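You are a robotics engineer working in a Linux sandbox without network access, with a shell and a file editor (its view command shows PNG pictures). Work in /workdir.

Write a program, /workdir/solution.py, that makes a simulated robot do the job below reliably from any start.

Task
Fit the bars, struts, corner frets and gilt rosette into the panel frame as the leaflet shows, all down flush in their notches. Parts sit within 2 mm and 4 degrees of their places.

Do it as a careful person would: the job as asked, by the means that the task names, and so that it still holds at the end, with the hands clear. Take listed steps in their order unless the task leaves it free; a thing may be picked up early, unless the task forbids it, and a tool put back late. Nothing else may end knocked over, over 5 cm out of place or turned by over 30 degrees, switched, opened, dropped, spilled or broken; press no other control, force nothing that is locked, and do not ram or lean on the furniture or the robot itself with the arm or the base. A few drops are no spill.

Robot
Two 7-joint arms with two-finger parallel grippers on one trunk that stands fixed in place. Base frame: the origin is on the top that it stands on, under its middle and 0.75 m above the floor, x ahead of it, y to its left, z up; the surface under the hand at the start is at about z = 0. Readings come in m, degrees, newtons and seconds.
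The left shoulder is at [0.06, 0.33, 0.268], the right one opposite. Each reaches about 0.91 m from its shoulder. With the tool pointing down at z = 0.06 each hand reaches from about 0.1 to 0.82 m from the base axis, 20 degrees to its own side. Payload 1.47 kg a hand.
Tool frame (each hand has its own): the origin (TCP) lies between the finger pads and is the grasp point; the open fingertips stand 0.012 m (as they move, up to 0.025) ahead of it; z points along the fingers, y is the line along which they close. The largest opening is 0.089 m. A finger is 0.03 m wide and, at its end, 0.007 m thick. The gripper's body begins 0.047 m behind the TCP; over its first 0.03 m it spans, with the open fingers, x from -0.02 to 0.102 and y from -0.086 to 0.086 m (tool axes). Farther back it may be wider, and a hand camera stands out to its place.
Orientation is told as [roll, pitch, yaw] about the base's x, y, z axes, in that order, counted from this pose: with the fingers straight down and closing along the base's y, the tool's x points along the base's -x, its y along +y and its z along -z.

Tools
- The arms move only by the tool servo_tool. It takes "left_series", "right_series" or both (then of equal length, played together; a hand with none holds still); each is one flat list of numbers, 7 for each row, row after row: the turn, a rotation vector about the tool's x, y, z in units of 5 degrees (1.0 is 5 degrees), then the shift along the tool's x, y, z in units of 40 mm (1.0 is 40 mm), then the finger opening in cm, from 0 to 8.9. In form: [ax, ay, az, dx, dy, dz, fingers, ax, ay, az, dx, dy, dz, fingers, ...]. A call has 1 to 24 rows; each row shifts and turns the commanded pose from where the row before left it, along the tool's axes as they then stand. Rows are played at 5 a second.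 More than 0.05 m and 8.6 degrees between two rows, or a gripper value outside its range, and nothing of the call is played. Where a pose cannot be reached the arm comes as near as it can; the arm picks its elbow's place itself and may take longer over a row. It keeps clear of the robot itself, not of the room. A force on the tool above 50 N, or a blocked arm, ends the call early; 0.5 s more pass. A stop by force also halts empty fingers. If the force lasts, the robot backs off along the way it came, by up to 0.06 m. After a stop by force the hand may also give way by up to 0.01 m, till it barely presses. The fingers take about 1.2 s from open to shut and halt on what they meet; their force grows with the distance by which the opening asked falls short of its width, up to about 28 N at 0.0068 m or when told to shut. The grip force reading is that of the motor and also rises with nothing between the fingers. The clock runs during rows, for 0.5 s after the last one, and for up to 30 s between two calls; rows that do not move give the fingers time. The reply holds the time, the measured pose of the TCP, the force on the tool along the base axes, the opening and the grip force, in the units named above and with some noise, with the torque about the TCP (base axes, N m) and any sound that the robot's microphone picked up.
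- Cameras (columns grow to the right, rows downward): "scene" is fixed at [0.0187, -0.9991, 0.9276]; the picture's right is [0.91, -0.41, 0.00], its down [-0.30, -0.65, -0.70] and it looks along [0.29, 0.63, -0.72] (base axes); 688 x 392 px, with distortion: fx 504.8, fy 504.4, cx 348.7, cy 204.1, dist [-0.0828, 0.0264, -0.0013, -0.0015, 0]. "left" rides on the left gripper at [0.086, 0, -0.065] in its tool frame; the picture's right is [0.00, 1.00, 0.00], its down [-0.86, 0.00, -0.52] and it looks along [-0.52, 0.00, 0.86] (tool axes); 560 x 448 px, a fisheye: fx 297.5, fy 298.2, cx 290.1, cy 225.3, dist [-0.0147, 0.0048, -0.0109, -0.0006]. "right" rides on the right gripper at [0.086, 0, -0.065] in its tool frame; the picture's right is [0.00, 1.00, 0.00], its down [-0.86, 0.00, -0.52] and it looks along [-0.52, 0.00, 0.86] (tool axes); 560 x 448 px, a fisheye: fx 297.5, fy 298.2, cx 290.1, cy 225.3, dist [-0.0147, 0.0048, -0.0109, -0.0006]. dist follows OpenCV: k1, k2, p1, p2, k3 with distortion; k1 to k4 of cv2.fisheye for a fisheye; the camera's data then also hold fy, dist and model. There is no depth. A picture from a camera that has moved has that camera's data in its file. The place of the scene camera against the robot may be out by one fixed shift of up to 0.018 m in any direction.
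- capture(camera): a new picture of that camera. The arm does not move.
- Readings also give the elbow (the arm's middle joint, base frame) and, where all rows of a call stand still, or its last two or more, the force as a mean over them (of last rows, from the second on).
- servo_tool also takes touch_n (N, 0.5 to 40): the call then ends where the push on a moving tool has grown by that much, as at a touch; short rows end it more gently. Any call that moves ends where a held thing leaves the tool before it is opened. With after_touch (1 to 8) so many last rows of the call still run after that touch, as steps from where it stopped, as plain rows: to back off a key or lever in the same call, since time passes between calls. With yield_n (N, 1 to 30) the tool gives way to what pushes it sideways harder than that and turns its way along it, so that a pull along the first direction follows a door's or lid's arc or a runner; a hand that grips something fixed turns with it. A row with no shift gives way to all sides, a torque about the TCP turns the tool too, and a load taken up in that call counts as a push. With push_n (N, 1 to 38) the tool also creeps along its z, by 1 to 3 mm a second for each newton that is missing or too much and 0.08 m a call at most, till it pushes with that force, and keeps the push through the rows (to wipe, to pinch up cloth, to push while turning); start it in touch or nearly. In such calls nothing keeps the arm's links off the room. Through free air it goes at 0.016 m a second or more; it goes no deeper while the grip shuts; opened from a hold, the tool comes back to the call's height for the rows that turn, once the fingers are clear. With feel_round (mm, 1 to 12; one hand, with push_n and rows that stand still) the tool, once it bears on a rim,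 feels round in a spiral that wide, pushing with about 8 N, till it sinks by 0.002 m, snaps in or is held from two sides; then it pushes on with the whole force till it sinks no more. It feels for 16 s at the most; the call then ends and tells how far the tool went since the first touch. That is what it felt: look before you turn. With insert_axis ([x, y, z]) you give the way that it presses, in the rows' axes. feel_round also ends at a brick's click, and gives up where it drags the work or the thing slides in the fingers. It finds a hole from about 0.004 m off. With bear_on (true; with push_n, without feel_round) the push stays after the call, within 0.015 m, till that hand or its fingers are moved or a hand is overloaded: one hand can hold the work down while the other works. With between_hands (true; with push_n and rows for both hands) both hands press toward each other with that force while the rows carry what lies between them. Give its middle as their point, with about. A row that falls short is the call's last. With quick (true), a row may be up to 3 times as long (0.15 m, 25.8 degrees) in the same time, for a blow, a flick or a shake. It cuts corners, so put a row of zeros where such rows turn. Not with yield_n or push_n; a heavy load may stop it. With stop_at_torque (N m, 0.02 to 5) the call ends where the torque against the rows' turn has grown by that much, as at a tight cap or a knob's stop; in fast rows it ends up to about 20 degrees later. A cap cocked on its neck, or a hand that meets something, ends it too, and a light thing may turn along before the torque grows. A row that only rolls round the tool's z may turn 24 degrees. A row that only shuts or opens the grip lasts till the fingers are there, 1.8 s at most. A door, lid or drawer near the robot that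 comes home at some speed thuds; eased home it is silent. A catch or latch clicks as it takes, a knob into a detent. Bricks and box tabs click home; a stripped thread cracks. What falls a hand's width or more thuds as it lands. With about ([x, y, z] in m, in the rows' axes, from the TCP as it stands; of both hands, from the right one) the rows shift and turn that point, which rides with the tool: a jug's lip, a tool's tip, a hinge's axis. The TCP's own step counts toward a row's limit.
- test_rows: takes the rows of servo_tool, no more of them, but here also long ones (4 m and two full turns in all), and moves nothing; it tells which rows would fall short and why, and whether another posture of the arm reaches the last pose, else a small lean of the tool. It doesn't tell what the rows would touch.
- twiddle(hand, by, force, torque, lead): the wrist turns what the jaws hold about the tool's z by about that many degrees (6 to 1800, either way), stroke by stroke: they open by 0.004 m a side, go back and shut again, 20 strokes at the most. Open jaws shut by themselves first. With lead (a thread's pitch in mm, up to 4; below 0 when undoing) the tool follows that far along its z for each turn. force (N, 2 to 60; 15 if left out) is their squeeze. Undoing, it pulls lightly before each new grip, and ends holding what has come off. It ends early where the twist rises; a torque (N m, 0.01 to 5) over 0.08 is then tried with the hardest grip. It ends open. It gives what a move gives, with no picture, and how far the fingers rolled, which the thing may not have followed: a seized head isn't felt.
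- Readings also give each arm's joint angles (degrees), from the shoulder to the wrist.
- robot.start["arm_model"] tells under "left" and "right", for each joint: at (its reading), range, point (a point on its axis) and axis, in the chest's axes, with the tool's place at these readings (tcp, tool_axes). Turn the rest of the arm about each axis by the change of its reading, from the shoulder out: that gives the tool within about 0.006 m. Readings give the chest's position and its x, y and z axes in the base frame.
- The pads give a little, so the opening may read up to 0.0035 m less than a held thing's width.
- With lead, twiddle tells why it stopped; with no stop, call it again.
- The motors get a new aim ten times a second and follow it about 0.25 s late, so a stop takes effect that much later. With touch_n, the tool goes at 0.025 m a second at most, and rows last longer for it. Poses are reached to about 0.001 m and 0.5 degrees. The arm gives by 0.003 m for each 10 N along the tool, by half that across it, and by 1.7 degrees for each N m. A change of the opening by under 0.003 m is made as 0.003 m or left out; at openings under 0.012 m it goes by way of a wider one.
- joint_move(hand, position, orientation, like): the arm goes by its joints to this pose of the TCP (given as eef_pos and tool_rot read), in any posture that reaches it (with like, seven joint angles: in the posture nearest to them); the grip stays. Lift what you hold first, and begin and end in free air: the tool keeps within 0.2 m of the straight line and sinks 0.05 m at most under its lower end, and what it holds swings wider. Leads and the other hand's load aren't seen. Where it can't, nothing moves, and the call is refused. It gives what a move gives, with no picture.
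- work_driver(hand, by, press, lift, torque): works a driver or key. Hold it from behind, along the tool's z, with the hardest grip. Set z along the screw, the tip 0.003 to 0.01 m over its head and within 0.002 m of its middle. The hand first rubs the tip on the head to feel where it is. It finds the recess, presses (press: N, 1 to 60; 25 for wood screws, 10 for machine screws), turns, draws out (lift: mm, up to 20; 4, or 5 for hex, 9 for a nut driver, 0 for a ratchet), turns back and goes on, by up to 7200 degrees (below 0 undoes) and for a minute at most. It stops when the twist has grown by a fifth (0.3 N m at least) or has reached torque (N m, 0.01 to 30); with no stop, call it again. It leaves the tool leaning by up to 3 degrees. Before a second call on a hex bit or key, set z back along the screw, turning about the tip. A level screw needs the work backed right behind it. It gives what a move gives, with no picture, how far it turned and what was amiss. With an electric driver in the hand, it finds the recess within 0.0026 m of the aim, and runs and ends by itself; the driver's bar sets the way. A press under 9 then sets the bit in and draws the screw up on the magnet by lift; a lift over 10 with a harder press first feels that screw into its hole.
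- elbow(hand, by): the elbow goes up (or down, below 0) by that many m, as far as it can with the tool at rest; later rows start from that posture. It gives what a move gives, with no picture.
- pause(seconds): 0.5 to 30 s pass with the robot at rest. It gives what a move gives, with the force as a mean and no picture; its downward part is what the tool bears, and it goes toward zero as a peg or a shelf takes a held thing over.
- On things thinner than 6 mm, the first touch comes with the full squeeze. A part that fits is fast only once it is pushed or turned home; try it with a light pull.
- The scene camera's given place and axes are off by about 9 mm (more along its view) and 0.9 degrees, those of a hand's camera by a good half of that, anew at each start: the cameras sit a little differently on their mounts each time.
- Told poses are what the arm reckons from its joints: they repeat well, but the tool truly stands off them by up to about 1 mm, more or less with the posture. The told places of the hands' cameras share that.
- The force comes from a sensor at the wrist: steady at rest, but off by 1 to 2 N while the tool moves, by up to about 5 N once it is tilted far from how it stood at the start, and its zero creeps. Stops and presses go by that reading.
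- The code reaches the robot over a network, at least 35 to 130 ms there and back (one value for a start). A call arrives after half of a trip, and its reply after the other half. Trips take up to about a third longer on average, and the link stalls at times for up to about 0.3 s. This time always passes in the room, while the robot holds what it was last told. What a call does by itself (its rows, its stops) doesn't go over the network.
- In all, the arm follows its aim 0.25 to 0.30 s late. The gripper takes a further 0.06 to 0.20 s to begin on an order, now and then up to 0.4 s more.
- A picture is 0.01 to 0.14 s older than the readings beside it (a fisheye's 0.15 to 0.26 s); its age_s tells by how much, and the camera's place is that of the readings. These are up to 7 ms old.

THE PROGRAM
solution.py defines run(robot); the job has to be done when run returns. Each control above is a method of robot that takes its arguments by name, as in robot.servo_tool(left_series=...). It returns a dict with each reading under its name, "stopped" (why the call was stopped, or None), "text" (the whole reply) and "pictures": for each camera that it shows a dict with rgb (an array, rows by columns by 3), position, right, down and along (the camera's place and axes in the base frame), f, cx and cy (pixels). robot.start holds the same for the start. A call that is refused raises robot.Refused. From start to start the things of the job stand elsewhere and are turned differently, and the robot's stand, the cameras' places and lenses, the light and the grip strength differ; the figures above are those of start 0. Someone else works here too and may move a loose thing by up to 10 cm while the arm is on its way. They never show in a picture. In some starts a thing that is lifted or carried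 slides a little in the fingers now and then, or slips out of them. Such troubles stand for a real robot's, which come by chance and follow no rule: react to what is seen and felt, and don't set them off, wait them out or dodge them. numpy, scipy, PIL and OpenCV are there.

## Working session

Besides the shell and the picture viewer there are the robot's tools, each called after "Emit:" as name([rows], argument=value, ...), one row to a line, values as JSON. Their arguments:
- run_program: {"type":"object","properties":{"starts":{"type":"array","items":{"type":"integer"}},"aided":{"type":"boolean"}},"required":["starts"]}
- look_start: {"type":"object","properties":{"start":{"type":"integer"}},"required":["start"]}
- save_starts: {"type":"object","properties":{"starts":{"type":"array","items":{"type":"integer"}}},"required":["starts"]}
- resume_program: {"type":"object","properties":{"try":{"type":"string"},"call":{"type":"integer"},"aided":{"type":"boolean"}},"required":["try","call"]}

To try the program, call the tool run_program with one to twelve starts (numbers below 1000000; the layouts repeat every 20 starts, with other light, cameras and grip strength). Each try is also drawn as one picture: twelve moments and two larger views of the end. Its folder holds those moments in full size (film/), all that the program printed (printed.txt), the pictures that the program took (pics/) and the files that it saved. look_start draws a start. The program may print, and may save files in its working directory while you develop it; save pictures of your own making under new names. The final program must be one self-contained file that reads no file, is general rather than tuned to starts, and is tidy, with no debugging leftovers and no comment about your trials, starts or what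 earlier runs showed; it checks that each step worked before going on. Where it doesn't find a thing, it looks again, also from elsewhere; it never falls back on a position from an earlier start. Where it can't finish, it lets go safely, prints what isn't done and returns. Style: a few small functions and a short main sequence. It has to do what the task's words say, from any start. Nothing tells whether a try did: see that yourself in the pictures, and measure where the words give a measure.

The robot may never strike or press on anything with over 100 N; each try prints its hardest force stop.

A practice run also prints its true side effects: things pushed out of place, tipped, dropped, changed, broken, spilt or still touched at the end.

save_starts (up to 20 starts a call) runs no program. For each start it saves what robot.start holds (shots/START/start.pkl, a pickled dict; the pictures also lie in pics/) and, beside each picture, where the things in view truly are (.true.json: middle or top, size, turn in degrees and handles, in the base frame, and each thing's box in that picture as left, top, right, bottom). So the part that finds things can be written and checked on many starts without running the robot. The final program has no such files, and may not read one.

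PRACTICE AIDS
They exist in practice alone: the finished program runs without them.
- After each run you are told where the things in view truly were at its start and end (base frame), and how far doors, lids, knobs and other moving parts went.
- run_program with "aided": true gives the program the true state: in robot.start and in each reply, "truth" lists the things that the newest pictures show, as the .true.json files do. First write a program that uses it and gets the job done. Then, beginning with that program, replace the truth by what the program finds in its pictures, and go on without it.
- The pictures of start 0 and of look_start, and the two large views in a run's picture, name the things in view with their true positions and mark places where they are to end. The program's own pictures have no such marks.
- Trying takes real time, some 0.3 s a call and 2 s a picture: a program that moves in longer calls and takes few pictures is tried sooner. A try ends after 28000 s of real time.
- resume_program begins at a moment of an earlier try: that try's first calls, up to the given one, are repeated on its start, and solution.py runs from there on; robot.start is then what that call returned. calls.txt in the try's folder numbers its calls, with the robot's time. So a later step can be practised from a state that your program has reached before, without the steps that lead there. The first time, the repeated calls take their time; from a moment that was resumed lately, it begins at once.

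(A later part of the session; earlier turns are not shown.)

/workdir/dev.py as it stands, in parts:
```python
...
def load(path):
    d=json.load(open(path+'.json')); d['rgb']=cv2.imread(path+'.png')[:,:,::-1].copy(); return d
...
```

```bash
cd /workdir; ls; wc -l src/*; cat src/a_geom.py src/d_hand.py
```

```text
cal13.pkl
dev.py
dump.py
explib.py
good_013.py
lib.py
mk.sh
pics
runs
shots
show.py
sm.sh
solution.py
src
src_v1
start0
t1.py
t10.py
t11.py
t12.py
t13.py
t14.py
t15.py
t16.py
t17.py
t18.py
t19.py
t2.py
t20.py
t3.py
t4.py
t5.py
t6.py
t7.py
t8.py
t9.py
tile.py
v
vis0.py
  214 src/a_geom.py
  193 src/b_view.py
  144 src/c_find.py
  106 src/d_hand.py
  129 src/e_plan.py
   43 src/exp1.py
   31 src/exp2.py
   15 src/exp3.py
   47 src/exp4.py
  281 src/f_job.py
   15 src/z_debug.txt
 1218 total
"""Fit bars, struts, corner frets and rosette into the lattice panel frame.

The hand cameras are calibrated on the frame. Parts are found by their outlines and measured by
their edges, then picked up, let into their notches by feel and checked, in the leaflet's order.
Poses are 4 x 4 matrices, lengths are metres; only the drawings of the parts are in millimetres.
"""
import itertools
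from collections import namedtuple

import cv2
import numpy as np
from numpy.linalg import inv, norm
from scipy.spatial.transform import Rotation

DEBUG = False
MM, DEG = 0.001, np.pi / 180
UP = np.array([0.0, 0.0, 1.0])
DOWN = np.diag([-1.0, 1.0, -1.0, 1.0])


class Setback(Exception):
    """A step did not work out; the caller looks again and tries anew."""


# ---------------------------------------------------------------- poses

def pose(place=(0, 0, 0), turn=(0, 0, 0)):
    """The pose at a place with a rotation vector; a stack of either gives a stack of poses."""
    T = np.zeros(np.broadcast_shapes(np.shape(place), np.shape(turn))[:-1] + (4, 4))
    T[..., :3, :3], T[..., :3, 3], T[..., 3, 3] = Rotation.from_rotvec(turn).as_matrix(), place, 1
    return T


def spin(degrees):
    return pose(turn=UP * degrees * DEG)


def rotvec(T):
    return Rotation.from_matrix(T[..., :3, :3]).as_rotvec()


def apply(T, points):
    """Points moved by a pose, or by each pose of a stack."""
    return points @ np.swapaxes(T[..., :3, :3], -1, -2) + T[..., None, :3, 3]


def nudge(T, step):
    """T shifted by step[:3] and turned about its own origin by step[3:], both in base axes."""
    T = T.copy()
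    T[:3, :3] = Rotation.from_rotvec(step[3:]).as_matrix() @ T[:3, :3]
    T[:3, 3] += step[:3]
    return T


def raised(T, height):
    return pose(UP * height) @ T


def levelled(T, height):
    """The upright pose at that height nearest to T."""
    return pose([*T[:2, 3], height], UP * np.arctan2(T[1, 0], T[0, 0]))


def gap_between(A, B):
    """Distance and angle between two poses."""
    return norm(A[:3, 3] - B[:3, 3]), norm(rotvec(inv(A) @ B))


def shortest_turn(a, b):
    """Rotation vector that lays unit vector a onto unit vector b."""
    axis = np.cross(a, b)
    return axis / (norm(axis) + 1e-12) * np.arctan2(norm(axis), a @ b)


def wrapped(angle):
    return (angle + np.pi) % (2 * np.pi) - np.pi


# ---------------------------------------------------------------- shapes

def as_boxes(rows):
    """Rows (x0, x1, y0, y1, z0, z1) in mm as an array [box, low or high, axis]."""
    return np.array(rows, float).reshape(-1, 3, 2).transpose(0, 2, 1) * MM


def distance(boxes, points):
    """Signed distance of points from a union of boxes."""
    best = np.full(points.shape[:-1], np.inf)
    for low, high in boxes:
        out = np.maximum(low - points, points - high)
        best = np.minimum(best, norm(np.maximum(out, 0), axis=-1) + np.minimum(out.max(-1), 0))
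    return best


def lattice(*axes):
    return np.stack(np.meshgrid(*axes, indexing="ij"), -1).reshape(-1, len(axes)).astype(float)


def spread(low, high, step):
    count = max(1, round((high - low) / step))
    return low + (np.arange(count) + 0.5) / count * (high - low)


def convex_edges(boxes, step):
    """Samples of the outer edges of a union of boxes: [sample, (point, along, outward), axis]."""
    found = []
    for low, high in boxes:
        for a in range(3):
            along = np.eye(3)[a]
            quadrants = lattice(*[[0] if k == a else [-1, 1] for k in range(3)])
            points = lattice(*[spread(low[k] + MM, high[k] - MM, step) if k == a else [low[k], high[k]]
                               for k in range(3)])
            filled = distance(boxes, points[:, None] + 1e-5 * quadrants) < 0
            found += [(p, along, -quadrants[f][0]) for p, f in zip(points, filled) if f.sum() == 1]
    return np.array(found)


def skin(boxes, step):
    """Samples of the surface of a union of boxes, and their outward normals times their areas."""
    points, normals = [], []
    for (low, high), a, sign in itertools.product(boxes, range(3), (-1, 1)):
        face = lattice(*[[(low, high)[sign > 0][k]] if k == a else spread(low[k], high[k], step) for k in range(3)])
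        outward, area = sign * np.eye(3)[a], np.prod(np.delete(high - low, a)) / len(face)
        face = face[distance(boxes, face + 1e-5 * outward) > 0]
        points, normals = points + list(face), normals + [outward * area] * len(face)
    return np.array(points), np.array(normals)


def rail(upper, lower):
    """A stick 12 wide and 18 high along x, from the spans of its upper and its lower half."""
    return [(a, b, -6, 6, 0, 9) for a, b in upper] + [(a, b, -6, 6, -9, 0) for a, b in lower]


def notched(end, notches, width=12.8):
    marks = [-end] + [at + side * width / 2 for at in notches for side in (-1, 1)] + [end]
    return list(zip(marks[::2], marks[1::2]))


def quarters(rows, count):
    """The boxes together with their copies turned by quarter turns about z."""
    if count == 0:
        return []
    return rows + quarters([(-y1, -y0, x0, x1, z0, z1) for x0, x1, y0, y1, z0, z1 in rows], count - 1)


def pinch(x, y, turn, cost, width=12, z=4.5):
    """Two faces for the pads, width apart round (x, y, z); at turn 0 the fingers shut along y."""
    return Pinch(np.array([x, y, z]) * MM, spin(turn)[:3, 1], width * MM, cost)


Pinch = namedtuple("Pinch", "centre axis width cost")
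Part = namedtuple("Part", "shape T")


class Shape:
    """A thing made of boxes, with its origin at the middle height of the finished lattice.

    Places are where it belongs in the frame, twins the turns that leave it looking the same,
    overturns those that leave it looking nearly so, and sides the ways it can lie half overturned.
    """

    def __init__(self, name, rows, rounded=(), pinches=(), places=(), symmetry=1, overturns=(), sides=()):
        self.name, self.pinches = name, pinches
        self.boxes = as_boxes(list(rows) + list(rounded))
        edges = convex_edges(as_boxes(rows), 2.5 * MM)
        self.edges = edges[distance(as_boxes(rounded), edges[:, 0]) > 2 * MM]
        self.skin, self.normals = skin(self.boxes, 7 * MM)
        self.middle = self.skin.mean(0)
        self.places = [spin(turn) @ pose((x * MM, y * MM, 0)) for x, y, turn in places]
        self.twins = [spin(360 / symmetry * k) for k in range(symmetry)]
        self.overturns = [pose(turn=np.array(turn) * DEG) for turn in [(0, 0, 0), *overturns]]
        self.sides = [pose(UP * -3 * MM, np.array(turn) * DEG) for turn in sides]


def frame_shapes():
    """The frame, and the same with only the bold line where its walls meet the paper."""
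    side = [(116, 128.2, -128.2, 128.2, -13, 9), (110, 116, -116, 116, -13, 0)]
    side += [(110, 116, a, b, 0, 9) for a, b in notched(116, (-79, -42, 0, 42, 79), 13.2)]
    whole, bold = [Shape("frame", quarters(side, 4)) for _ in range(2)]
    whole.edges = whole.edges[whole.edges[:, 0, 2] > -7 * MM]
    foot = np.array([((0.11, y, -0.009), (0, 1, 0), (-1, 0, 0.1)) for y in spread(-0.107, 0.107, 2 * MM)])
    bold.edges = np.concatenate([foot @ spin(90 * k)[:3, :3].T for k in range(4)])
    whole.edges = np.concatenate([whole.edges, bold.edges])
    return whole, bold


FRAME, PAPER = frame_shapes()
FRAME_HEIGHT = 0.025
BOARD = as_boxes([(-900, 900, -900, 900, -90, -25), (-165, 165, -390, 390, -25, -13)])
BACKING = as_boxes([(-129, 129, -129, 129, -13, -9)])

ROLLS = [(90, 0, 0), (270, 0, 0), (180, 0, 0)]
BAR_ENDS = [pinch(s * way, 0, 0, cost) for s, cost in ((62, 4), (92, 9)) for way in (1, -1)]
NOTCHED = Shape("notched bar", rail(notched(114.8, (-42, 0, 42)), [(-109.5, 109.5)]),
                pinches=[pinch(21, 0, 0, 0), pinch(-21, 0, 0, 0)] + BAR_ENDS,
                places=[(0, 42, 90), (0, 42, 270)], symmetry=2, overturns=ROLLS)
BRIDGING = Shape("bridging bar", rail(notched(114.8, [0]), notched(109.5, (-42, 42))),
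                 pinches=[pinch(15, 0, 0, 0), pinch(-15, 0, 0, 0)] + BAR_ENDS,
                 places=[(0, 42, 0), (0, 42, 180)], symmetry=2, overturns=ROLLS)
STRUT = Shape("strut", rail([(-35.8, 35.8)], [(-30.5, 30.5)]),
              pinches=[pinch(s, 0, 0, abs(s) / 8) for s in (0, -20, 20)] + [pinch(0, 0, 90, 2, 71.6)],
              places=[(79, 0, turn) for turn in (0, 90, 180, 270)], symmetry=2, overturns=ROLLS, sides=ROLLS[:2])
FRET = Shape("corner fret", rail([(-6, 35.8)], [(-6, 30.5)]) + [(-6, 6, 6, 35.8, 0, 9), (-6, 6, 6, 30.5, -9, 0)],
             pinches=[p for s in (23.5, 27) for p in (pinch(s, 0, 0, s / 8 - 3), pinch(0, s, 90, s / 8 - 3))]
             + [pinch(14.9, 0, 90, 2, 41.8), pinch(0, 14.9, 0, 2, 41.8), pinch(14.9, 14.9, 45, 2, 59.1)],
             places=[(79, 79, turn) for turn in (0, 90, 180, 270)],
             overturns=[(127.28, 127.28, 0)], sides=[(90, 0, 0), (0, -90, 0)])
ROSETTE = Shape("rosette", quarters(rail([(6, 41)], [(6, 35.5)]), 4) + rail([(-6, 6)], [(-6, 6)]),
                rounded=quarters([(10, 17, -10, 10, 9, 20)], 4) + [(-10, 10, -10, 10, 9, 22)],
                pinches=[pinch(0, 0, turn, 0, 37, 15) for turn in (0, 45, 90, 135)]
                + [pinch(35 * x, 35 * y, 90 * y, 5) for x, y in ((1, 0), (0, 1), (-1, 0), (0, -1))],
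                places=[(0, 0, 0)], symmetry=4)
ORDER = [NOTCHED, BRIDGING, STRUT, FRET, ROSETTE]
BARS = ORDER[:2]


# ---------------------------------------------------------------- hands

WIDE = 0.089


def tool_pose(place, yaw, pitch=0):
    """The tool pointing down; a pitch above 0 makes its camera look more steeply down."""
    return pose(place) @ spin(yaw) @ pose(turn=(0, pitch * DEG, 0)) @ DOWN


def lean_and_yaw(T):
    """Split the tool's orientation into a yaw and a lean (a level rotation vector) after it."""
    lean = shortest_turn(-UP, T[:3, 2])
    upright = pose(turn=-lean) @ T @ DOWN
    return lean, np.arctan2(upright[1, 0], upright[0, 0])


class Hand:
    """One arm with its gripper and camera, and what it has seen in its own coordinates."""

    def __init__(self, robot, name):
        self.robot, self.name, self.reading = robot, name, robot.start
        self.side = 1 if name == "left" else -1
        self.shoulder = np.array(robot.start["arm_model"][name]["point"][1]) + robot.start["chest position"]
        self.opening, self.aim, self.calls, self.mount = WIDE, self.tool, 1, np.zeros(6)

    def read(self, what):
        return np.array(self.reading[f"{self.name}_{what}"])

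    @property
    def tool(self):
        turn = Rotation.from_euler("xyz", self.read("tool_rot"), degrees=True)
        return pose(self.read("eef_pos"), turn.as_rotvec()) @ DOWN

    def twist(self, T):
        """About how far the wrist is turned from the middle of its range with the tool at T."""
        away = (T[:3, 3] - 0.25 * T[:3, 2] - self.shoulder)[:2]
        return wrapped(lean_and_yaw(T)[1] - np.arctan2(away[1], away[0]) - np.pi)

    def way(self, goal, pace, unwind=False):
        """Poses from the present aim to goal, pace metres apart at most."""
        (lean0, yaw0), (lean1, yaw1) = lean_and_yaw(self.aim), lean_and_yaw(goal)
        turn, start = wrapped(yaw1 - yaw0), self.aim[:3, 3]
        if unwind:
            needed = self.twist(goal) - self.side * self.read("joint angles")[6] * DEG
            turn += 2 * np.pi * round((needed - turn) / (2 * np.pi))
        shift = goal[:3, 3] - start
        count = int(np.ceil(max(norm(shift) / pace, (abs(turn) + norm(lean1 - lean0)) / (8 * DEG), 1)))
        return [pose(start + shift * k, lean0 + (lean1 - lean0) * k) @ pose(turn=UP * (yaw0 + turn * k)) @ DOWN
                for k in np.arange(1, count + 1) / count]

    def play(self, poses, **options):
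        """Send the tool through the poses; tells whether a touch or a fault stopped it.

        Rows count from the commanded pose, which is followed here by reckoning: the readings
        scatter round it, so they only correct it by their running mean since the last stop.
        """
        for first in range(0, len(poses), 24):
            rows = []
            for after in poses[first:first + 24]:
                step, self.aim = inv(self.aim) @ after, after
                rows += [*(rotvec(step) / (5 * DEG)), *(step[:3, 3] / 0.04), self.opening * 100]
            self.reading = self.robot.servo_tool(**{f"{self.name}_series": [float(x) for x in rows]}, **options)
            error = np.r_[self.tool[:3, 3] - self.aim[:3, 3], rotvec(self.tool @ inv(self.aim))]
            log('   play', len(rows) // 7, options, self.tool[:3, 3] * 1e3, 'err', error[:3] * 1e3, error[3:] / DEG, 'F', self.read('ft_force'), self.read('ft_torque'), self.read('finger_gap'), self.reading['clock'], (self.reading['stopped'] or '')[:90], [l for l in self.reading['text'].split('\n') if 'sound' in l or 'hear' in l] or '')
            if self.reading["stopped"] or "push_n" in options:
                self.aim, self.calls = self.tool, 1
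                return bool(self.reading["stopped"])
            if first + 24 >= len(poses) and norm(self.read("ft_force")) < 2:
                self.calls = min(self.calls + 1, 6)
                self.aim = nudge(self.aim, error / self.calls)
        return False

    def move(self, goal, pace=0.04, unwind=False):
        """Go through free air; with unwind the wrist takes the way round that keeps it in its range."""
        stopped = self.play(self.way(goal, pace, unwind) + [goal])
        shift, turn = gap_between(self.tool, goal)
        if stopped or shift > 4 * MM or turn > 3 * DEG:
            self.aim, self.calls = self.tool, 1
            raise Setback(f"the {self.name} hand fell short of its goal")

    def feel(self, goal, newtons, pace=0.004):
        """Go straight toward goal until something pushes back; tells whether something did."""
        return self.play(self.way(goal, pace), touch_n=newtons)

    def fingers(self, opening):
        """Open or shut the fingers; gives the gap they come to."""
        self.opening = opening
        self.play([self.aim])
        return float(self.read("finger_gap"))

    def look(self):
        picture = self.robot.capture(camera=self.name)["pictures"][self.name]
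        return View(picture, self.tool, float(self.read("finger_gap")), self.mount)

    def rise(self, height):
        """Go straight up until the fingertips are at least that high."""
        lacking = height - apply(self.aim, UP[None] * fingertip(0))[0, 2]
        if lacking > 0:
            self.move(raised(self.aim, lacking), pace=0.02)

    def park(self):
        self.rise(0.15)
        self.move(tool_pose((0.36, 0.4 * self.side, 0.27), 180 + 90 * self.side), unwind=True)
```

```bash
cd /workdir; cat src/e_plan.py
```

```text
# ---------------------------------------------------------------- choosing a grasp

Grasp = namedtuple("Grasp", "cost part tool width opening target lift")
BODY = np.r_[lattice([-0.02, 0.04, 0.102], [-0.086, 0, 0.086], [-0.047]), lattice([-0.05, 0.11], [-0.06, 0.06], [-0.1]),
             lattice([-0.05, 0.05], [-0.05, 0.05], [-0.18, -0.28])]


def finger_points(width, opening):
    """Points in the tool frame over the room that both fingers need while they shut on that width."""
    tip, inner = fingertip(width), opening / 2
    across = np.linspace(-0.015, 0.015, 7)
    points = np.r_[lattice(across, [inner, inner + 0.007], tip - np.array([0, 4]) * MM),
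                   lattice(across, [inner, inner + 0.007, inner + 0.012], tip - np.array([8, 16, 24, 32]) * MM),
                   lattice(across[::6], [inner, inner + 0.007], tip - np.arange(2, 24, 2) * MM),
                   lattice(across[::3], [inner, inner + 0.021], tip - np.array([40, 50]) * MM)]
    return np.r_[points, points * [1, -1, 1]]


def solids(work, but=None):
    """Boxes and poses of all there is to bump into, but for one part."""
    things = [(thing.shape.boxes, thing.T) for thing in work.things() if thing is not but]
    return things + [(BOARD, work.board), (BACKING, work.frame)]


def clearance(points, solids):
    """Least distance of points from the solids, up to 3 cm."""
    gaps = [0.03]
    for boxes, T in solids:
        local = apply(inv(T), points)
        close = ((boxes[:, 0] < local.max(0) + 0.03) & (boxes[:, 1] > local.min(0) - 0.03)).all(1)
        gaps.append(distance(boxes[close], local).min())
    return min(gaps)


def strain(work, T):
    """A cost for the tool standing at T: for a hard reach, a twisted wrist, a lean, and passing the board's ends."""
    wrist = T[:3, 3] - 0.247 * T[:3, 2] - work.hand.shoulder
    x, y, z = apply(inv(work.board) @ T, BODY).T
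    overhang = max((x - 0.17 - 0.4 * z).max(), (np.abs(y) - 0.43 - np.maximum(z - 0.15, 0)).max())
    excesses = [(0.235 - norm(wrist[:2])) / 0.012, (norm(wrist) - 0.62) / 0.012, overhang / 0.02, (0.005 - z.min()) / 0.005,
                (abs(work.hand.twist(T)) / DEG - 135) / 8, (np.arccos(-T[2, 2].clip(-1, 1)) / DEG - 20) / 15]
    return np.sum(np.maximum(excesses, 0) ** 2)


def holds(part):
    """Ways to hold a part as it lies: a cost, the tool's pose in the part's frame, and the width between the pads."""
    shape, down = part.shape, -part.T[2, :3]
    for (centre, axis, width, cost), way in itertools.product(shape.pinches, (1, -1)):
        if abs(axis @ down) > 0.75:
            continue
        y = axis * way
        x = np.cross(y, down) / norm(np.cross(y, down))
        square = pose(centre, Rotation.from_matrix(np.array([x, y, np.cross(x, y)]).T).as_rotvec())
        cost += (x @ (shape.middle - centre) > 3 * MM) * (1.5 if shape in BARS else -0.5)
        pitch, depth, aside = lattice((0, -12, 12, -25, 25, 42, 60), (9.5, 6.5, 4, 2, 0), (0, -7, 7, -12.5, 12.5)).T
        tips = square @ pose(turn=np.outer(pitch * DEG, (0, 1, 0))) @ pose(np.c_[aside, 0 * aside, depth] * MM)
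        pads = [lattice(spread(-0.014, 0.014, 2 * MM), [side * (width / 2 - 4 * MM)], spread(-0.015, -MM, MM)) for side in (1, -1)]
        contact = np.min([(distance(shape.boxes, apply(tips, pad)) < 0).mean(1) for pad in pads], 0)
        costs = cost + np.abs(pitch) / 10 + np.abs(aside) / 10 + 1.5 / (contact + 1e-3) - 1.5
        yield from ((c, T @ pose(-UP * fingertip(width)), width) for c, T in zip(costs[contact > 0.11], tips[contact > 0.11]))


def room_to_take(part, tool, width, others):
    """The cost of a tight squeeze for the open fingers round the part, and the best opening."""
    options = [(np.inf, None)]
    if distance(part.shape.boxes, apply(tool, finger_points(width, width + 5 * MM))).min() > 1.2 * MM:
        for spare, price in ((12 * MM, 0), (8 * MM, 1), (5 * MM, 3)):
            room = clearance(apply(part.T @ tool, finger_points(width, width + spare)), others)
            options += [(price + 2.5 * max(3.5 - room / MM, 0), width + spare)] * bool(room > MM)
    return min(options)


def release_height(target, tool, width, others):
    """How far above the target a part has to be let go for the fingers to be free there, or None."""
    points = apply(target @ tool, finger_points(width, width + 7 * MM))
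    free = itertools.takewhile(lambda lift: clearance(points + UP * lift, others) > 0.4 * MM, np.arange(6)[::-1] * MM)
    return min(free, default=None)


def plan_grasp(work, part, targets, best):
    """The cheapest way to take the part to one of the target poses, if it is cheaper than the best so far."""
    others = solids(work, but=part)
    if clearance(apply(raised(part.T, 8 * MM), part.shape.skin), others) < -2 * MM:
        return best
    options = [(cost + strain(work, part.T @ tool) + RANDOM.uniform(0, min(work.setbacks, 4)), tool, width)
               for cost, tool, width in holds(part)]
    for cost, tool, width in sorted(options, key=lambda option: option[0]):
        if cost >= best.cost:
            break
        squeeze, opening = room_to_take(part, tool, width, others)
        for target in targets if cost + squeeze < best.cost else ():
            turning = abs(work.hand.twist(target @ tool) - work.hand.twist(part.T @ tool)) / np.pi
            leaning = norm(lean_and_yaw(target @ tool)[0]) / (8 * DEG)
            total = cost + squeeze + strain(work, target @ tool) + turning + leaning
            lift = release_height(target, tool, width, others) if total < best.cost else None
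            if lift is not None and total + lift / (3 * MM) < best.cost:
                best = Grasp(total + lift / (3 * MM), part, tool, width, opening, target, lift)
    return best


def free_spots(work, shape, rests, but=None):
    """The roomiest poses for setting a part down on this hand's side of the board, one for each heading."""
    others, spots = solids(work, but)[:-2], []
    middles = lattice([0, -0.04, 0.04, 0.08], np.array([0.22, 0.19, 0.25, 0.28, 0.31, 0.34]) * work.hand.side, [-0.004])
    for rest, turn in itertools.product(rests, range(0, 360, 30)):
        lying = spin(turn) @ pose(apply(rest, shape.middle[None])[0] * [-1, -1, 0]) @ rest
        poses = [work.board @ T for T in pose(middles) @ lying if (np.abs(apply(T, shape.skin)[:, :2]) < (0.16, 0.385)).all()]
        rooms = [clearance(apply(T, shape.skin), others) for T in poses]
        spots += [poses[np.argmax(rooms)]] if max(rooms, default=0) > 0.012 else []
    return spots


def plan_next(work, shape):
    """The best grasp to seat a part of this shape; failing a good one, to shift such a part or one in its way."""
    best = Grasp(80, *[None] * 6)
    parts = [part for part in work.loose if part.shape is shape]
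    seats = [work.frame @ place @ twin for place in work.free_places(shape) for twin in shape.twins]
    for part in parts:
        best = plan_grasp(work, part, seats, best)
    to_seat, best = best, best._replace(cost=best.cost - 10)
    near = [other for other in work.loose if other.shape is not shape
            and clearance(apply(other.T, other.shape.skin), [(shape.boxes, part.T) for part in parts]) < 0.015]
    for group in (parts, near):
        for part in group if best.part is to_seat.part and best.cost > 0 else ():
            rests = [np.eye(4)] + part.shape.sides * bool(part.T[2, 2] < -0.5)
            best = plan_grasp(work, part, free_spots(work, part.shape, rests, but=part), best)
    return (to_seat, True) if best.target is to_seat.target else (best, False)
```

```bash
cd /workdir; cat src/f_job.py src/z_debug.txt
```

```text
# ---------------------------------------------------------------- looking round

CLEAR = 0.08
FRAME_VIEWS = [(-90, 0.16, 20), (0, 0.12, 5), (90, 0.1, 5), (45, 0.07, 0), (-45, 0.07, 0)]
SIDE_VIEWS = [(0, 0.2, -90, 10), (0, 0.2, 0, 15), (0.03, 0.3, 0, 10), (-0.03, 0.3, 50, 15), (0, 0.25, 90, 10), (0.05, 0.27, 135, 15)]


class Work:
    """The hand at work and what it knows: the board, the frame, and the seated and the loose parts."""

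    def __init__(self, robot):
        self.hand, self.other = Hand(robot, "right"), Hand(robot, "left")
        self.board = self.frame = self.paper = self.held = None
        self.seated, self.loose, self.surveyed, self.setbacks = [], [], False, 0

    def things(self):
        return [Part(FRAME, self.frame)] + [Part(shape, self.frame @ T) for shape, T in self.seated] + self.loose

    def free_places(self, shape):
        return [place for place in shape.places if not any(place is T for _, T in self.seated)]

    def missing(self):
        return [shape for shape in ORDER for _ in self.free_places(shape)]

    def change_hands(self):
        self.hand.park()
        self.hand, self.other, self.surveyed = self.other, self.hand, False


def study_frame(work):
    """Find the frame, and on it the true place of the hand's camera; gives the views of it."""
    hand = work.hand
    hand.rise(0.12)
    hand.opening = WIDE
    for y, frame in ((0, work.frame), (0, None), (0.15 * hand.side, None)):
        hand.move(tool_pose((0.4, y, 0.28), 180 + 90 * hand.side, 28), unwind=True)
        views = [hand.look()]
        frame = spot_frame(views[0]) if frame is None else frame
        if frame is None:
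            continue
        for yaw, height, pitch in FRAME_VIEWS:
            hand.move(frame @ spin(180 + hand.side * yaw) @ tool_pose((0.035, 0, height), 0, pitch), unwind=True)
            views.append(hand.look())
        frame, mount = fit_mount(views, PAPER, frame, hand.mount, (30, 18, 11, 7, 4), work.seated)
        frame, mount = fit_mount(views, FRAME, frame, mount, (4, 3, 2, 1.5), work.seated)
        seated = [(shape, frame @ T) for shape, T in work.seated]
        log('calibrate', hand.name, mount[:3] * 1e3, frame[:3, 3] * 1e3, rotvec(frame) / DEG, [round(float(support([v], FRAME, frame, seated)[0]), 2) for v in views])
        for v in views: shot('frame', v, [Part(FRAME, frame)] + [Part(*p) for p in seated])
        if min(support([view], FRAME, frame, seated)[0] for view in views) > 0.42:
            work.frame, work.paper, hand.mount = frame, paper_colour(views[1], frame), mount
            work.board = frame if work.board is None else work.board
            return views
    raise Setback("the frame is not to be seen")


def sits_flush(work, views, shape, place):
    """Whether the edges of a part down in that place show nearly as well as those of the frame."""
    others = [(s, work.frame @ T) for s, T in work.seated if T is not place]
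    usual = support(views, FRAME, work.frame, others)[0]
    others.append((FRAME, work.frame))
    seen = fit(views, shape, work.frame @ place, [0.7 * MM, 0.7 * MM, 0.3 * MM, 1e-5, 1e-5, 0.5 * DEG], (4, 3, 2), others)
    noted = any(T is place for _, T in work.seated)
    log('   flush', noted, shape.name, (inv(work.frame @ place) @ seen)[:3, 3] * 1e3, 'ratio', support(views, shape, seen, others)[0] / usual)
    return support(views, shape, seen, others)[0] > (0.7 if noted else 0.83) * usual


def inspect(work):
    """Look at the panel from all round and note the places in which a part sits flush; gives the views."""
    views = study_frame(work)
    work.seated = [(shape, T) for shape in ORDER for T in shape.places if sits_flush(work, views[1:], shape, T)]
    return views


def survey(work):
    """Find the loose parts on the frame and on this hand's side of it, each time from slightly other places."""
    hand, views = work.hand, inspect(work)
    for x, y, yaw, pitch in SIDE_VIEWS:
        x, y = (x, y * hand.side) + RANDOM.uniform(-0.01, 0.01, 2) * min(work.setbacks, 3)
        hand.move(work.board @ tool_pose((x, y, 0.17), 180 + yaw * hand.side, pitch), unwind=True)
        views.append(hand.look())
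    find_loose(work, views)
    work.surveyed = True
    for v in views[6:]: shot('survey', v, work.loose)


# ---------------------------------------------------------------- picking and placing

def carry(work, target):
    """Take the held part over a target pose, with its underside just clear of all that lies about."""
    hand, (shape, held) = work.hand, work.held
    height = max(apply(T, thing.skin)[:, 2].max() for thing, T in work.things()) + 0.012
    for T in (hand.aim @ held, target):
        hand.move(raised(T, height - apply(T, shape.skin)[:, 2].min()) @ inv(held), pace=0.03, unwind=T is target)


def pick(work, grasp):
    """Look at the part again from close by, and take hold of it."""
    hand, part = work.hand, grasp.part
    hand.rise(CLEAR)
    hand.opening = grasp.opening
    hand.move(raised(part.T @ grasp.tool @ pose(-UP * 0.03), 0.035), unwind=True)
    view = hand.look()
    others = [thing for thing in work.things() if thing is not part]
    seen, edges, count = refined([view], part, others, part.T[2, 2] > 0.999)
    log('pick', part.shape.name, 'moved', (seen.T - part.T)[:3, 3] * 1e3, rotvec(seen.T @ inv(part.T)) / DEG, edges, count, firmness([view], *seen, others))
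    shot('pick', view, [seen])
    if edges < 0.42:
        raise Setback(f"the {part.shape.name} is not where it was")
    hand.move(seen.T @ grasp.tool @ pose(-UP * 0.03))
    if hand.feel(seen.T @ grasp.tool, 5):
        raise Setback("the fingers met something")
    gap = hand.fingers(0)
    work.loose = [thing for thing in work.loose if thing is not part]
    work.held = Part(part.shape, inv(hand.tool) @ seen.T)
    if not -5 * MM < gap - grasp.width < 3 * MM:
        work.held = None
        hand.fingers(grasp.opening)
        raise Setback(f"the fingers missed the {part.shape.name}")


def let_go(work):
    hand = work.hand
    hand.fingers(min(float(hand.read("finger_gap")) + 7 * MM, WIDE))
    work.held = None
    hand.move(hand.aim @ pose(-UP * 0.02), pace=0.01)


def set_down(work, target):
    """Put the held part on the board."""
    hand, (shape, held) = work.hand, work.held
    carry(work, target)
    hand.feel(raised(target, -6 * MM) @ inv(held), 4)
    log('set down', (hand.tool @ held - target)[:3, 3] * 1e3)
    let_go(work)
    work.loose.append(Part(shape, target))


def sight(work):
    """Measure the frame and the part in the fingers in one picture; the frame's known height corrects the camera."""
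    view, (shape, held) = work.hand.look(), work.held
    others = [(s, work.frame @ T) for s, T in work.seated] + [(shape, view.tool @ held)]
    seen = fit([view], FRAME, work.frame, [2 * MM, 2 * MM, MM, 0.1 * DEG, 0.1 * DEG, DEG], (8, 5, 3, 2, 1.5), others)
    frame = levelled(seen, FRAME_HEIGHT)
    view.T = frame @ inv(seen) @ view.T
    sigma = [2 * MM, 0.7 * MM, 0.4 * MM, 0.5 * DEG, 1.5 * DEG, 0.5 * DEG]
    T = fit([view], shape, view.tool @ held, sigma, (8, 5, 3, 2, 2), axes=view.tool[:3, :3])
    new = inv(view.tool) @ T
    log('held', (new - held)[:3, 3] * 1e3, rotvec(new @ inv(held)) / DEG, *support([view], shape, T), 'frame', (seen - work.frame)[:3, 3] * 1e3, rotvec(seen @ inv(work.frame)) / DEG, support([view], FRAME, frame, others)[0])
    shot('held', view, [Part(shape, T), Part(FRAME, frame)])
    shift, turn = gap_between(view.tool @ held, T)
    if shift > 2.5 * MM or turn > 2.5 * DEG or support([view], shape, T)[0] < 0.38:
        raise Setback(f"the {shape.name} has slid in the fingers")
    if support([view], FRAME, frame, others)[0] < 0.42:
        raise Setback("the frame is not where it was")
    work.held, work.frame = Part(shape, inv(view.tool) @ T), frame


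def rub(hand, seat, radius):
    """Slide the held part round in a small circle while it bears down; where it sinks, its seat is there."""
    row, height = np.arange(1, 21), (hand.tool - seat)[2, 3]
    out, angle = radius * np.minimum(np.minimum(row, 20 - row) / 2, 1), row * 30 * DEG
    depth = height - np.minimum(1 + 0.12 * row, 3) * MM
    hand.play(list(pose(np.c_[out * np.cos(angle), out * np.sin(angle), depth]) @ seat))
    sunk = hand.read("ft_force")[2] < 3
    log('   rubbed', (inv(seat) @ hand.tool)[:3, 3] * 1e3, 'cmd', depth[-1] * 1e3, hand.read("ft_force"))
    return pose((hand.tool - hand.aim)[:3, 3] * [sunk, sunk, 0]) @ seat


def let_in(work, spot, lift):
    """Lower the held part into its notches until it is lift above its seat, rubbing it round where it catches.

    A part that is well in is never drawn up again, as it could take its neighbours along.
    """
    hand = work.hand
    for _ in range(3):
        hand.move(raised(work.frame @ spot, 0.023) @ inv(work.held.T), pace=0.01)
        sight(work)
        seat = work.frame @ spot @ inv(work.held.T)
        hand.move(raised(seat, 0.021))
        for radius in (0, 1.2, 1.6, 2):
            seat = rub(hand, seat, radius * MM) if radius else seat
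            hand.feel(raised(seat, lift - 1.5 * MM), 4, pace=0.003)
            log('down', 'lift', lift * 1e3, 'at', (inv(work.frame @ spot) @ hand.tool @ work.held.T)[:3, 3] * 1e3)
            height = (hand.tool - seat)[2, 3]
            if height < max(lift + 1.4 * MM, 2.5 * MM):
                return
        if height < 6 * MM:
            return
    raise Setback(f"the {work.held.shape.name} does not go in")


def press_home(work, shape, T):
    """Push a part down with the shut fingertips; gives how far it then stands above its place T."""
    hand = work.hand
    hand.rise(0.062)
    top = apply(T, np.array([[*shape.middle[:2], shape.boxes[:, 1, 2].max()]]))[0]
    flush = tool_pose(top + UP * fingertip(0), lean_and_yaw(hand.aim)[1] / DEG)
    hand.opening = 0
    hand.move(raised(flush, 0.024))
    hand.fingers(0)
    hand.feel(raised(flush, -5 * MM), 8)
    height = hand.tool[2, 3] - flush[2, 3]
    hand.rise(CLEAR)
    return height


def seat(work, grasp):
    """Fit the held part into its place, press it home and check it by touch and by sight."""
    shape, spot = grasp.part.shape, inv(work.frame) @ grasp.target
    place = min(work.free_places(shape), key=lambda T: norm((T - spot)[:3, 3]))
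    carry(work, grasp.target)
    sight(work)
    let_in(work, spot, grasp.lift)
    let_go(work)
    height = press_home(work, shape, work.frame @ spot)
    view = work.hand.look()
    seen, edges, _ = refined([view], Part(shape, work.frame @ spot), work.things(), True)
    log('placed', 'height', height * 1e3, (inv(work.frame @ spot) @ seen.T)[:3, 3] * 1e3, rotvec(inv(work.frame @ spot) @ seen.T) / DEG, edges)
    shot('placed', view, [seen])
    if abs(height) > 2 * MM or edges < 0.42:
        raise Setback(f"the {shape.name} does not sit flush")
    work.seated.append((shape, place))


def put_aside(work):
    """After a setback, set down whatever is still in the fingers."""
    hand, (shape, held) = work.hand, work.held
    if hand.fingers(0) < 5 * MM:
        work.held = None
        return
    lying = hand.aim @ held
    spots = free_spots(work, shape, [np.eye(4)]) or [raised(lying, 0.021 - lying[2, 3])]
    set_down(work, min(spots, key=lambda T: strain(work, T @ inv(held)) + gap_between(T, lying)[1]))


# ---------------------------------------------------------------- the job

def advance(work):
    """Do the next thing that the job needs."""
    if work.held:
        return put_aside(work)
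    if not work.surveyed:
        return survey(work)
    shape = work.missing()[0]
    grasp, to_seat = plan_next(work, shape)
    if grasp.part is None:
        work.change_hands()
        raise Setback(f"the {work.other.name} hand finds no {shape.name} to take")
    log('=====', grasp.part.shape.name, 'seat' if to_seat else 'SHIFT', 'cost', grasp.cost, 'width', grasp.width, 'open', grasp.opening, 'lift', grasp.lift, 'tips', (grasp.tool @ pose(UP * fingertip(grasp.width)))[:3, 3] * 1e3, grasp.tool[:3, 2], 'at', grasp.part.T[:3, 3] * 1e3, grasp.part.T[2, :3], 't', work.hand.reading['clock'])
    pick(work, grasp)
    if to_seat:
        seat(work, grasp)
    else:
        set_down(work, grasp.target)
    if not work.missing():
        work.surveyed = False
        inspect(work)


def attempt(work, step):
    """Run a step; after a setback the hand has to look round again."""
    try:
        step(work)
    except (Setback, work.hand.robot.Refused) as trouble:
        print(f"Looking again: {trouble}.")
        log('SETBACK', trouble, work.hand.reading['clock'])
        work.setbacks, work.surveyed = work.setbacks + 1, False


def run(robot):
    work = Work(robot)
    attempt(work, Work.change_hands)
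    for _ in range(80):
        if work.missing() and work.setbacks < 9:
            attempt(work, advance)
    if work.held:
        attempt(work, put_aside)
    attempt(work, Work.change_hands)
    print("Not fitted:", ", ".join(shape.name for shape in work.missing()) or "nothing")


np.set_printoptions(precision=2, suppress=True, linewidth=400)
_LOG, _N = open('log.txt', 'w'), [0]


def log(*a):
    print(*[round(float(x), 3) if isinstance(x, (float, np.floating)) else x for x in a], file=_LOG, flush=True)


def shot(tag, view, items):
    import pickle
    _N[0] += 1
    log('   shot', _N[0], tag)
    pickle.dump(dict(lens=view.lens, tool=view.tool, opening=view.opening, T=view.T, items=[(p.shape.name, p.T) for p in items]), open(f's{_N[0]:03d}_{tag}.pkl', 'wb'))
```

```bash
cd /workdir; ls runs; ls runs/013_start60 | head -30; ls runs/013_start60/film; cat sm.sh; sh sm.sh 013_start60 | cut -c1-260
```

```text
002_start19
003_start1
004_start13
005_start0
005_start12
005_start14
005_start18
005_start19
005_start2
005_start3
005_start7
005_start8
006_start4
007_start4
008_start5
009_start24
009_start25
010_start25
011_start25
012_start44
012_start45
012_start46
012_start49
012_start51
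012_start55
013_start60
013_start63
013_start64
013_start65
013_start67
013_start72
013_start78
013_start79
calls.txt
film
film.png
log.txt
pics
printed.txt
s001_frame.pkl
s002_frame.pkl
s003_frame.pkl
s004_frame.pkl
s005_frame.pkl
s006_frame.pkl
s007_survey.pkl
s008_survey.pkl
s009_survey.pkl
s010_survey.pkl
s011_survey.pkl
s012_survey.pkl
s013_pick.pkl
s014_held.pkl
s015_held.pkl
s016_placed.pkl
s017_pick.pkl
s018_held.pkl
s019_held.pkl
s020_placed.pkl
s021_pick.pkl
s022_held.pkl
s023_held.pkl
s024_placed.pkl
00_0s.png
01_30s.png
02_73s.png
03_97s.png
04_125s.png
05_177s.png
06_230s.png
07_322s.png
08_403s.png
09_509s.png
10_710s.png
11_769s.png
# compact summary of a run's log
grep -E "^=====|SETBACK|^placed|^down" runs/$1/log.txt | sed 's/width 0.012 //; s/  */ /g; s/-0\. /0 /g; s/0\. /0 /g; s/\[ /[/g; s/===== //; s/corner //' | awk '/^down/{gsub(/\]/,"",$7); printf " |%s", $7; next} /^placed/{printf " => %s", $3; next} {printf "\n%s", substr($0,1,135)}' | grep -v "^$"
notched bar seat cost 0.472 open 0.024 lift 0.0 tips [-21. 0 -5.] [0 0 -1.] at [348.11 109.29 21. ] [0 0 1.] t 50.2 |-0.25 => 0.2
notched bar seat cost 1.337 open 0.024 lift 0.0 tips [-28. 0 -5.] [0 0 -1.] at [384.76 228.09 21. ] [0 0 1.] t 84.8 |-0.13 => 0.3
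bridging bar seat cost 0.516 open 0.024 lift 0.0 tips [15. 0 -5.] [0 0 -1.] at [338.34 159.29 21. ] [0 0 1.] t 111.6 |0.21 => 0.3
bridging bar seat cost 0.64 open 0.024 lift 0.0 tips [-15. 0 -5.] [0 0 -1.] at [358.23 259.15 21. ] [0 0 1.] t 139.0 |8.2 |-0.66 => 0.3
SETBACK the left hand finds no strut to take 3.2
strut seat cost 0.716 open 0.024 lift 0.0 tips [0 0 -5.] [0 0 -1.] at [446.67 -322.85 21. ] [0 0 1.] t 217.3 |-0.08 => 0.2
strut seat cost 0.845 open 0.024 lift 0.0 tips [0 0 -5.] [0 0 -1.] at [442.76 -256. 21. ] [0 0 1.] t 251.4 |7.52 |0.02 => 0.1
strut seat cost 1.829 open 0.024 lift 0.0 tips [0 0 -5.] [0 0 -1.] at [442.3 -405.69 21. ] [0 0 1.] t 283.1 |15.95 |7.84 |0.05 => -0.1
strut seat cost 3.467 open 0.024 lift 0.0 tips [0 0 -5.] [0 0 -1.] at [396.35 -432.56 21. ] [0 0 1.] t 322.1 |6.98 |-0.12 => 0.2
fret seat cost 6.487 open 0.024 lift 0.005 tips [0 23.5 4.5] [0 0 -1.] at [361.77 -359.51 21. ] [0 0 1.] t 355.7 |6.9 |4.93 => -0.0
fret seat cost 7.06 open 0.024 lift 0.005 tips [23.5 0 4.5] [0 0 -1.] at [329.57 -448.41 21. ] [0 0 1.] t 391.9 |9.5 |5.06 => 0.2
fret SHIFT cost 5.012 open 0.024 lift 0.0 tips [0 22.15 -1.86] [0 -0.21 -0.98] at [203.97 -288.44 21. ] [0 0 1.] t 427.9
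SETBACK the right hand fell short of its goal 443.5
fret seat cost 6.687 open 0.024 lift 0.005 tips [23.5 0 4.5] [0 0 -1.] at [325.02 -292.41 21. ] [0 0 1.] t 496.3 |7.84 |5.57 => 0.2
fret seat cost 30.161 open 0.024 lift 0.005 tips [31.56 0 4.47] [0.49 0 -0.87] at [506.41 -350.83 22.56] [-0.44 -0.44 0.78] t 539.1
SETBACK the fingers met something 546.2
fret seat cost 30.828 open 0.024 lift 0.001 tips [30.57 0 6.25] [0.5 0 -0.87] at [506.47 -350.5 22. ] [-0.45 -0.44 0.78] t 593.1 |1.97 => 0.1
rosette seat cost 10.01 width 0.037 open 0.049 lift 0.0 tips [0.42 0 13.04] [0.21 0 -0.98] at [202.97 -436.91 21. ] [0 0 1.] t 630.0
SETBACK the fingers missed the rosette 646.4
SETBACK the right hand fell short of its goal 648.2
rosette seat cost 8.628 width 0.037 open 0.049 lift 0.0 tips [0.42 0 13.04] [0.21 0 -0.98] at [202.11 -435.58 21. ] [0 0 1.] t 689.6
SETBACK the fingers missed the rosette 704.4
SETBACK the right hand fell short of its goal 706.2
rosette seat cost 8.904 width 0.037 open 0.049 lift 0.0 tips [0 0.42 13.04] [0 0.21 -0.98] at [202.22 -435.44 21. ] [0 0 1.] t 747.9
SETBACK the fingers missed the rosette 762.5
SETBACK the right hand fell short of its goal 764.3
```

```bash
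cd /workdir; python3 -c "
import pickle,numpy as np
np.set_printoptions(precision=4,suppress=True)
s=pickle.load(open('shots/0/start.pkl','rb'))
print(s.keys())
for k,v in s['arm_model']['right'].items(): print(k,np.array(v))
print(s['text'])
"; cat src/b_view.py | head -60
```

```text
dict_keys(['stopped', 'text', 'clock', 'left_eef_pos', 'left_tool_rot', 'left_ft_force', 'left_ft_torque', 'left_finger_gap', 'left_finger_force', 'left_joint angles', 'left_elbow', 'right_eef_pos', 'right_tool_rot', 'right_ft_force', 'right_ft_torque', 'right_finger_gap', 'right_finger_force', 'right_joint angles', 'right_elbow', 'chest position', 'chest axes', 'pictures', 'arm_model'])
at [-66.64 -21.67  37.56 123.5   13.42  74.46 145.15]
range [[-175.  175.]
 [-116.  118.]
 [-175.  175.]
 [  -3.  181.]
 [-175.  175.]
 [ -95.  178.]
 [-175.  175.]]
point [[ 0.06   -0.33    0.    ]
 [ 0.06   -0.33    0.    ]
 [ 0.0171 -0.2307  0.2723]
 [ 0.0618 -0.2535  0.2877]
 [ 0.3597 -0.4384  0.2682]
 [ 0.3597 -0.4384  0.2682]
 [ 0.422  -0.4818  0.1711]]
axis [[ 0.      0.      1.    ]
 [ 0.9181  0.3964  0.    ]
 [-0.1464  0.339   0.9293]
 [ 0.5031  0.8344 -0.2251]
 [ 0.791  -0.5495 -0.2689]
 [ 0.5702  0.8215 -0.0016]
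 [-0.0017 -0.0007 -1.    ]]
slides [False False False False False False False]
tcp [ 0.4217 -0.4819  0.0213]
tool_axes [[-1.     -0.0016  0.0017]
 [-0.0016  1.     -0.0007]
 [-0.0017 -0.0007 -1.    ]]
clock: 0.0
left_eef_pos: [0.4614, -0.0357, 0.2309]
left_tool_rot: [0.0, 0.0, 0.0]
left_ft_force: [0.0, 0.0, 0.0]
left_ft_torque: [0.0, 0.0, 0.0]
left_finger_gap: 0.0888
left_finger_force: 0.0
left_joint angles: [31.6, 14.2, 12.0, 99.0, -3.2, 67.1, -135.5]
left_elbow: [0.1581, 0.2569, 0.539]
right_eef_pos: [0.4218, -0.4819, 0.2893]
right_tool_rot: [0.0, 0.1, 0.1]
right_ft_force: [0.0, 0.0, 0.0]
right_ft_torque: [0.0, 0.0, 0.0]
right_finger_gap: 0.0888
right_finger_force: 0.0
right_joint angles: [-66.6, -21.7, 37.6, 123.5, 13.4, 74.5, 145.1]
right_elbow: [0.0619, -0.2539, 0.5559]
chest position: [-0.0001, -0.0001, 0.2678]
chest axes: [[1.0, 0.0, 0.0], [0.0, 1.0, 0.0], [0.0, 0.0, 1.0]]


# ---------------------------------------------------------------- pictures

def sample(image, pixels):
    """The image's values at an array of pixels; zero outside it."""
    count = pixels.size // 2
    rows = np.resize(pixels.astype(np.float32), (count // 1000 + 1, 1000, 2))
    values = cv2.remap(image, rows, None, cv2.INTER_LINEAR).reshape(-1, *image.shape[2:])
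    return values[:count].reshape(pixels.shape[:-1] + image.shape[2:])


def hidden(boxes, T, eye, points):
    """Which points a thing at pose T hides from the eye."""
    start = apply(inv(T), eye[None])
    ray = (apply(inv(T), points) - start)[:, None] + 1e-12
    enter, leave = (boxes[:, 0] - start) / ray, (boxes[:, 1] - start) / ray
    near, far = np.minimum(enter, leave).max(-1), np.maximum(enter, leave).min(-1)
    return ((near < far) & (near < 1) & (far > 0)).any(-1)


def fingertip(opening):
    """How far the fingertips stand ahead of the TCP."""
    return np.interp(opening, np.array([0, 12, 30, 45, 65, 89]) * MM, [24.3, 25, 24.8, 23.4, 20, 12.3]) * MM


def gripper_outline(opening):
    """Boxes in the tool frame that cover what the hand camera sees of its own gripper."""
    inner, tip = opening / 2 / MM - 0.8, fingertip(opening) / MM
    rows = [(-16, 16, inner, inner + 9, -30, tip + 1), (-16, 16, inner, inner + 14, -30, tip - 15),
            (-17, 18, inner, inner + 21, -60, tip - 39), (-17, 18, inner, 80, -60, tip - 50)]
    rows += [(x0, x1, -y1, -y0, z0, z1) for x0, x1, y0, y1, z0, z1 in rows]
    return as_boxes(rows + [(-30, 30, -70, 70, -60, -41)])


class View:
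    """One picture of a hand camera, with the pose T that the camera truly had."""

    def __init__(self, picture, tool, opening, mount):
        self.lens, self.tool, self.opening = picture, tool, opening
        self.image = 16 * np.sqrt(picture["rgb"].astype(np.float32) + 3)
        axes = Rotation.from_matrix(np.array([picture[k] for k in ("right", "down", "along")]).T)
        self.told = pose(picture["position"], axes.as_rotvec())
        self.mount(mount)

    def mount(self, offset):
        """Take on the camera's offset from its told pose, and mask the gripper and the lens rim."""
        self.T = self.told @ pose(offset[:3], offset[3:])
        self.clear = np.zeros(self.image.shape[:2], np.float32)
        cv2.circle(self.clear, (round(self.lens["cx"]), round(self.lens["cy"])), round(self.lens["f"] * 0.98), 1, -1)
        self.clear[self.outline(gripper_outline(self.opening), self.tool)] = 0

    def pixel(self, points):
        lens = self.lens
        q = (points - self.T[:3, 3]) @ self.T[:3, :3]
        radius = np.hypot(q[..., 0], q[..., 1]) + 1e-12
        angle = np.minimum(np.arctan2(radius, q[..., 2]), 1.3)
        scale = angle * np.polyval([*lens["dist"][::-1], 1], angle ** 2) / radius
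        return np.stack([lens["f"] * scale * q[..., 0] + lens["cx"], lens["fy"] * scale * q[..., 1] + lens["cy"]], -1)
```

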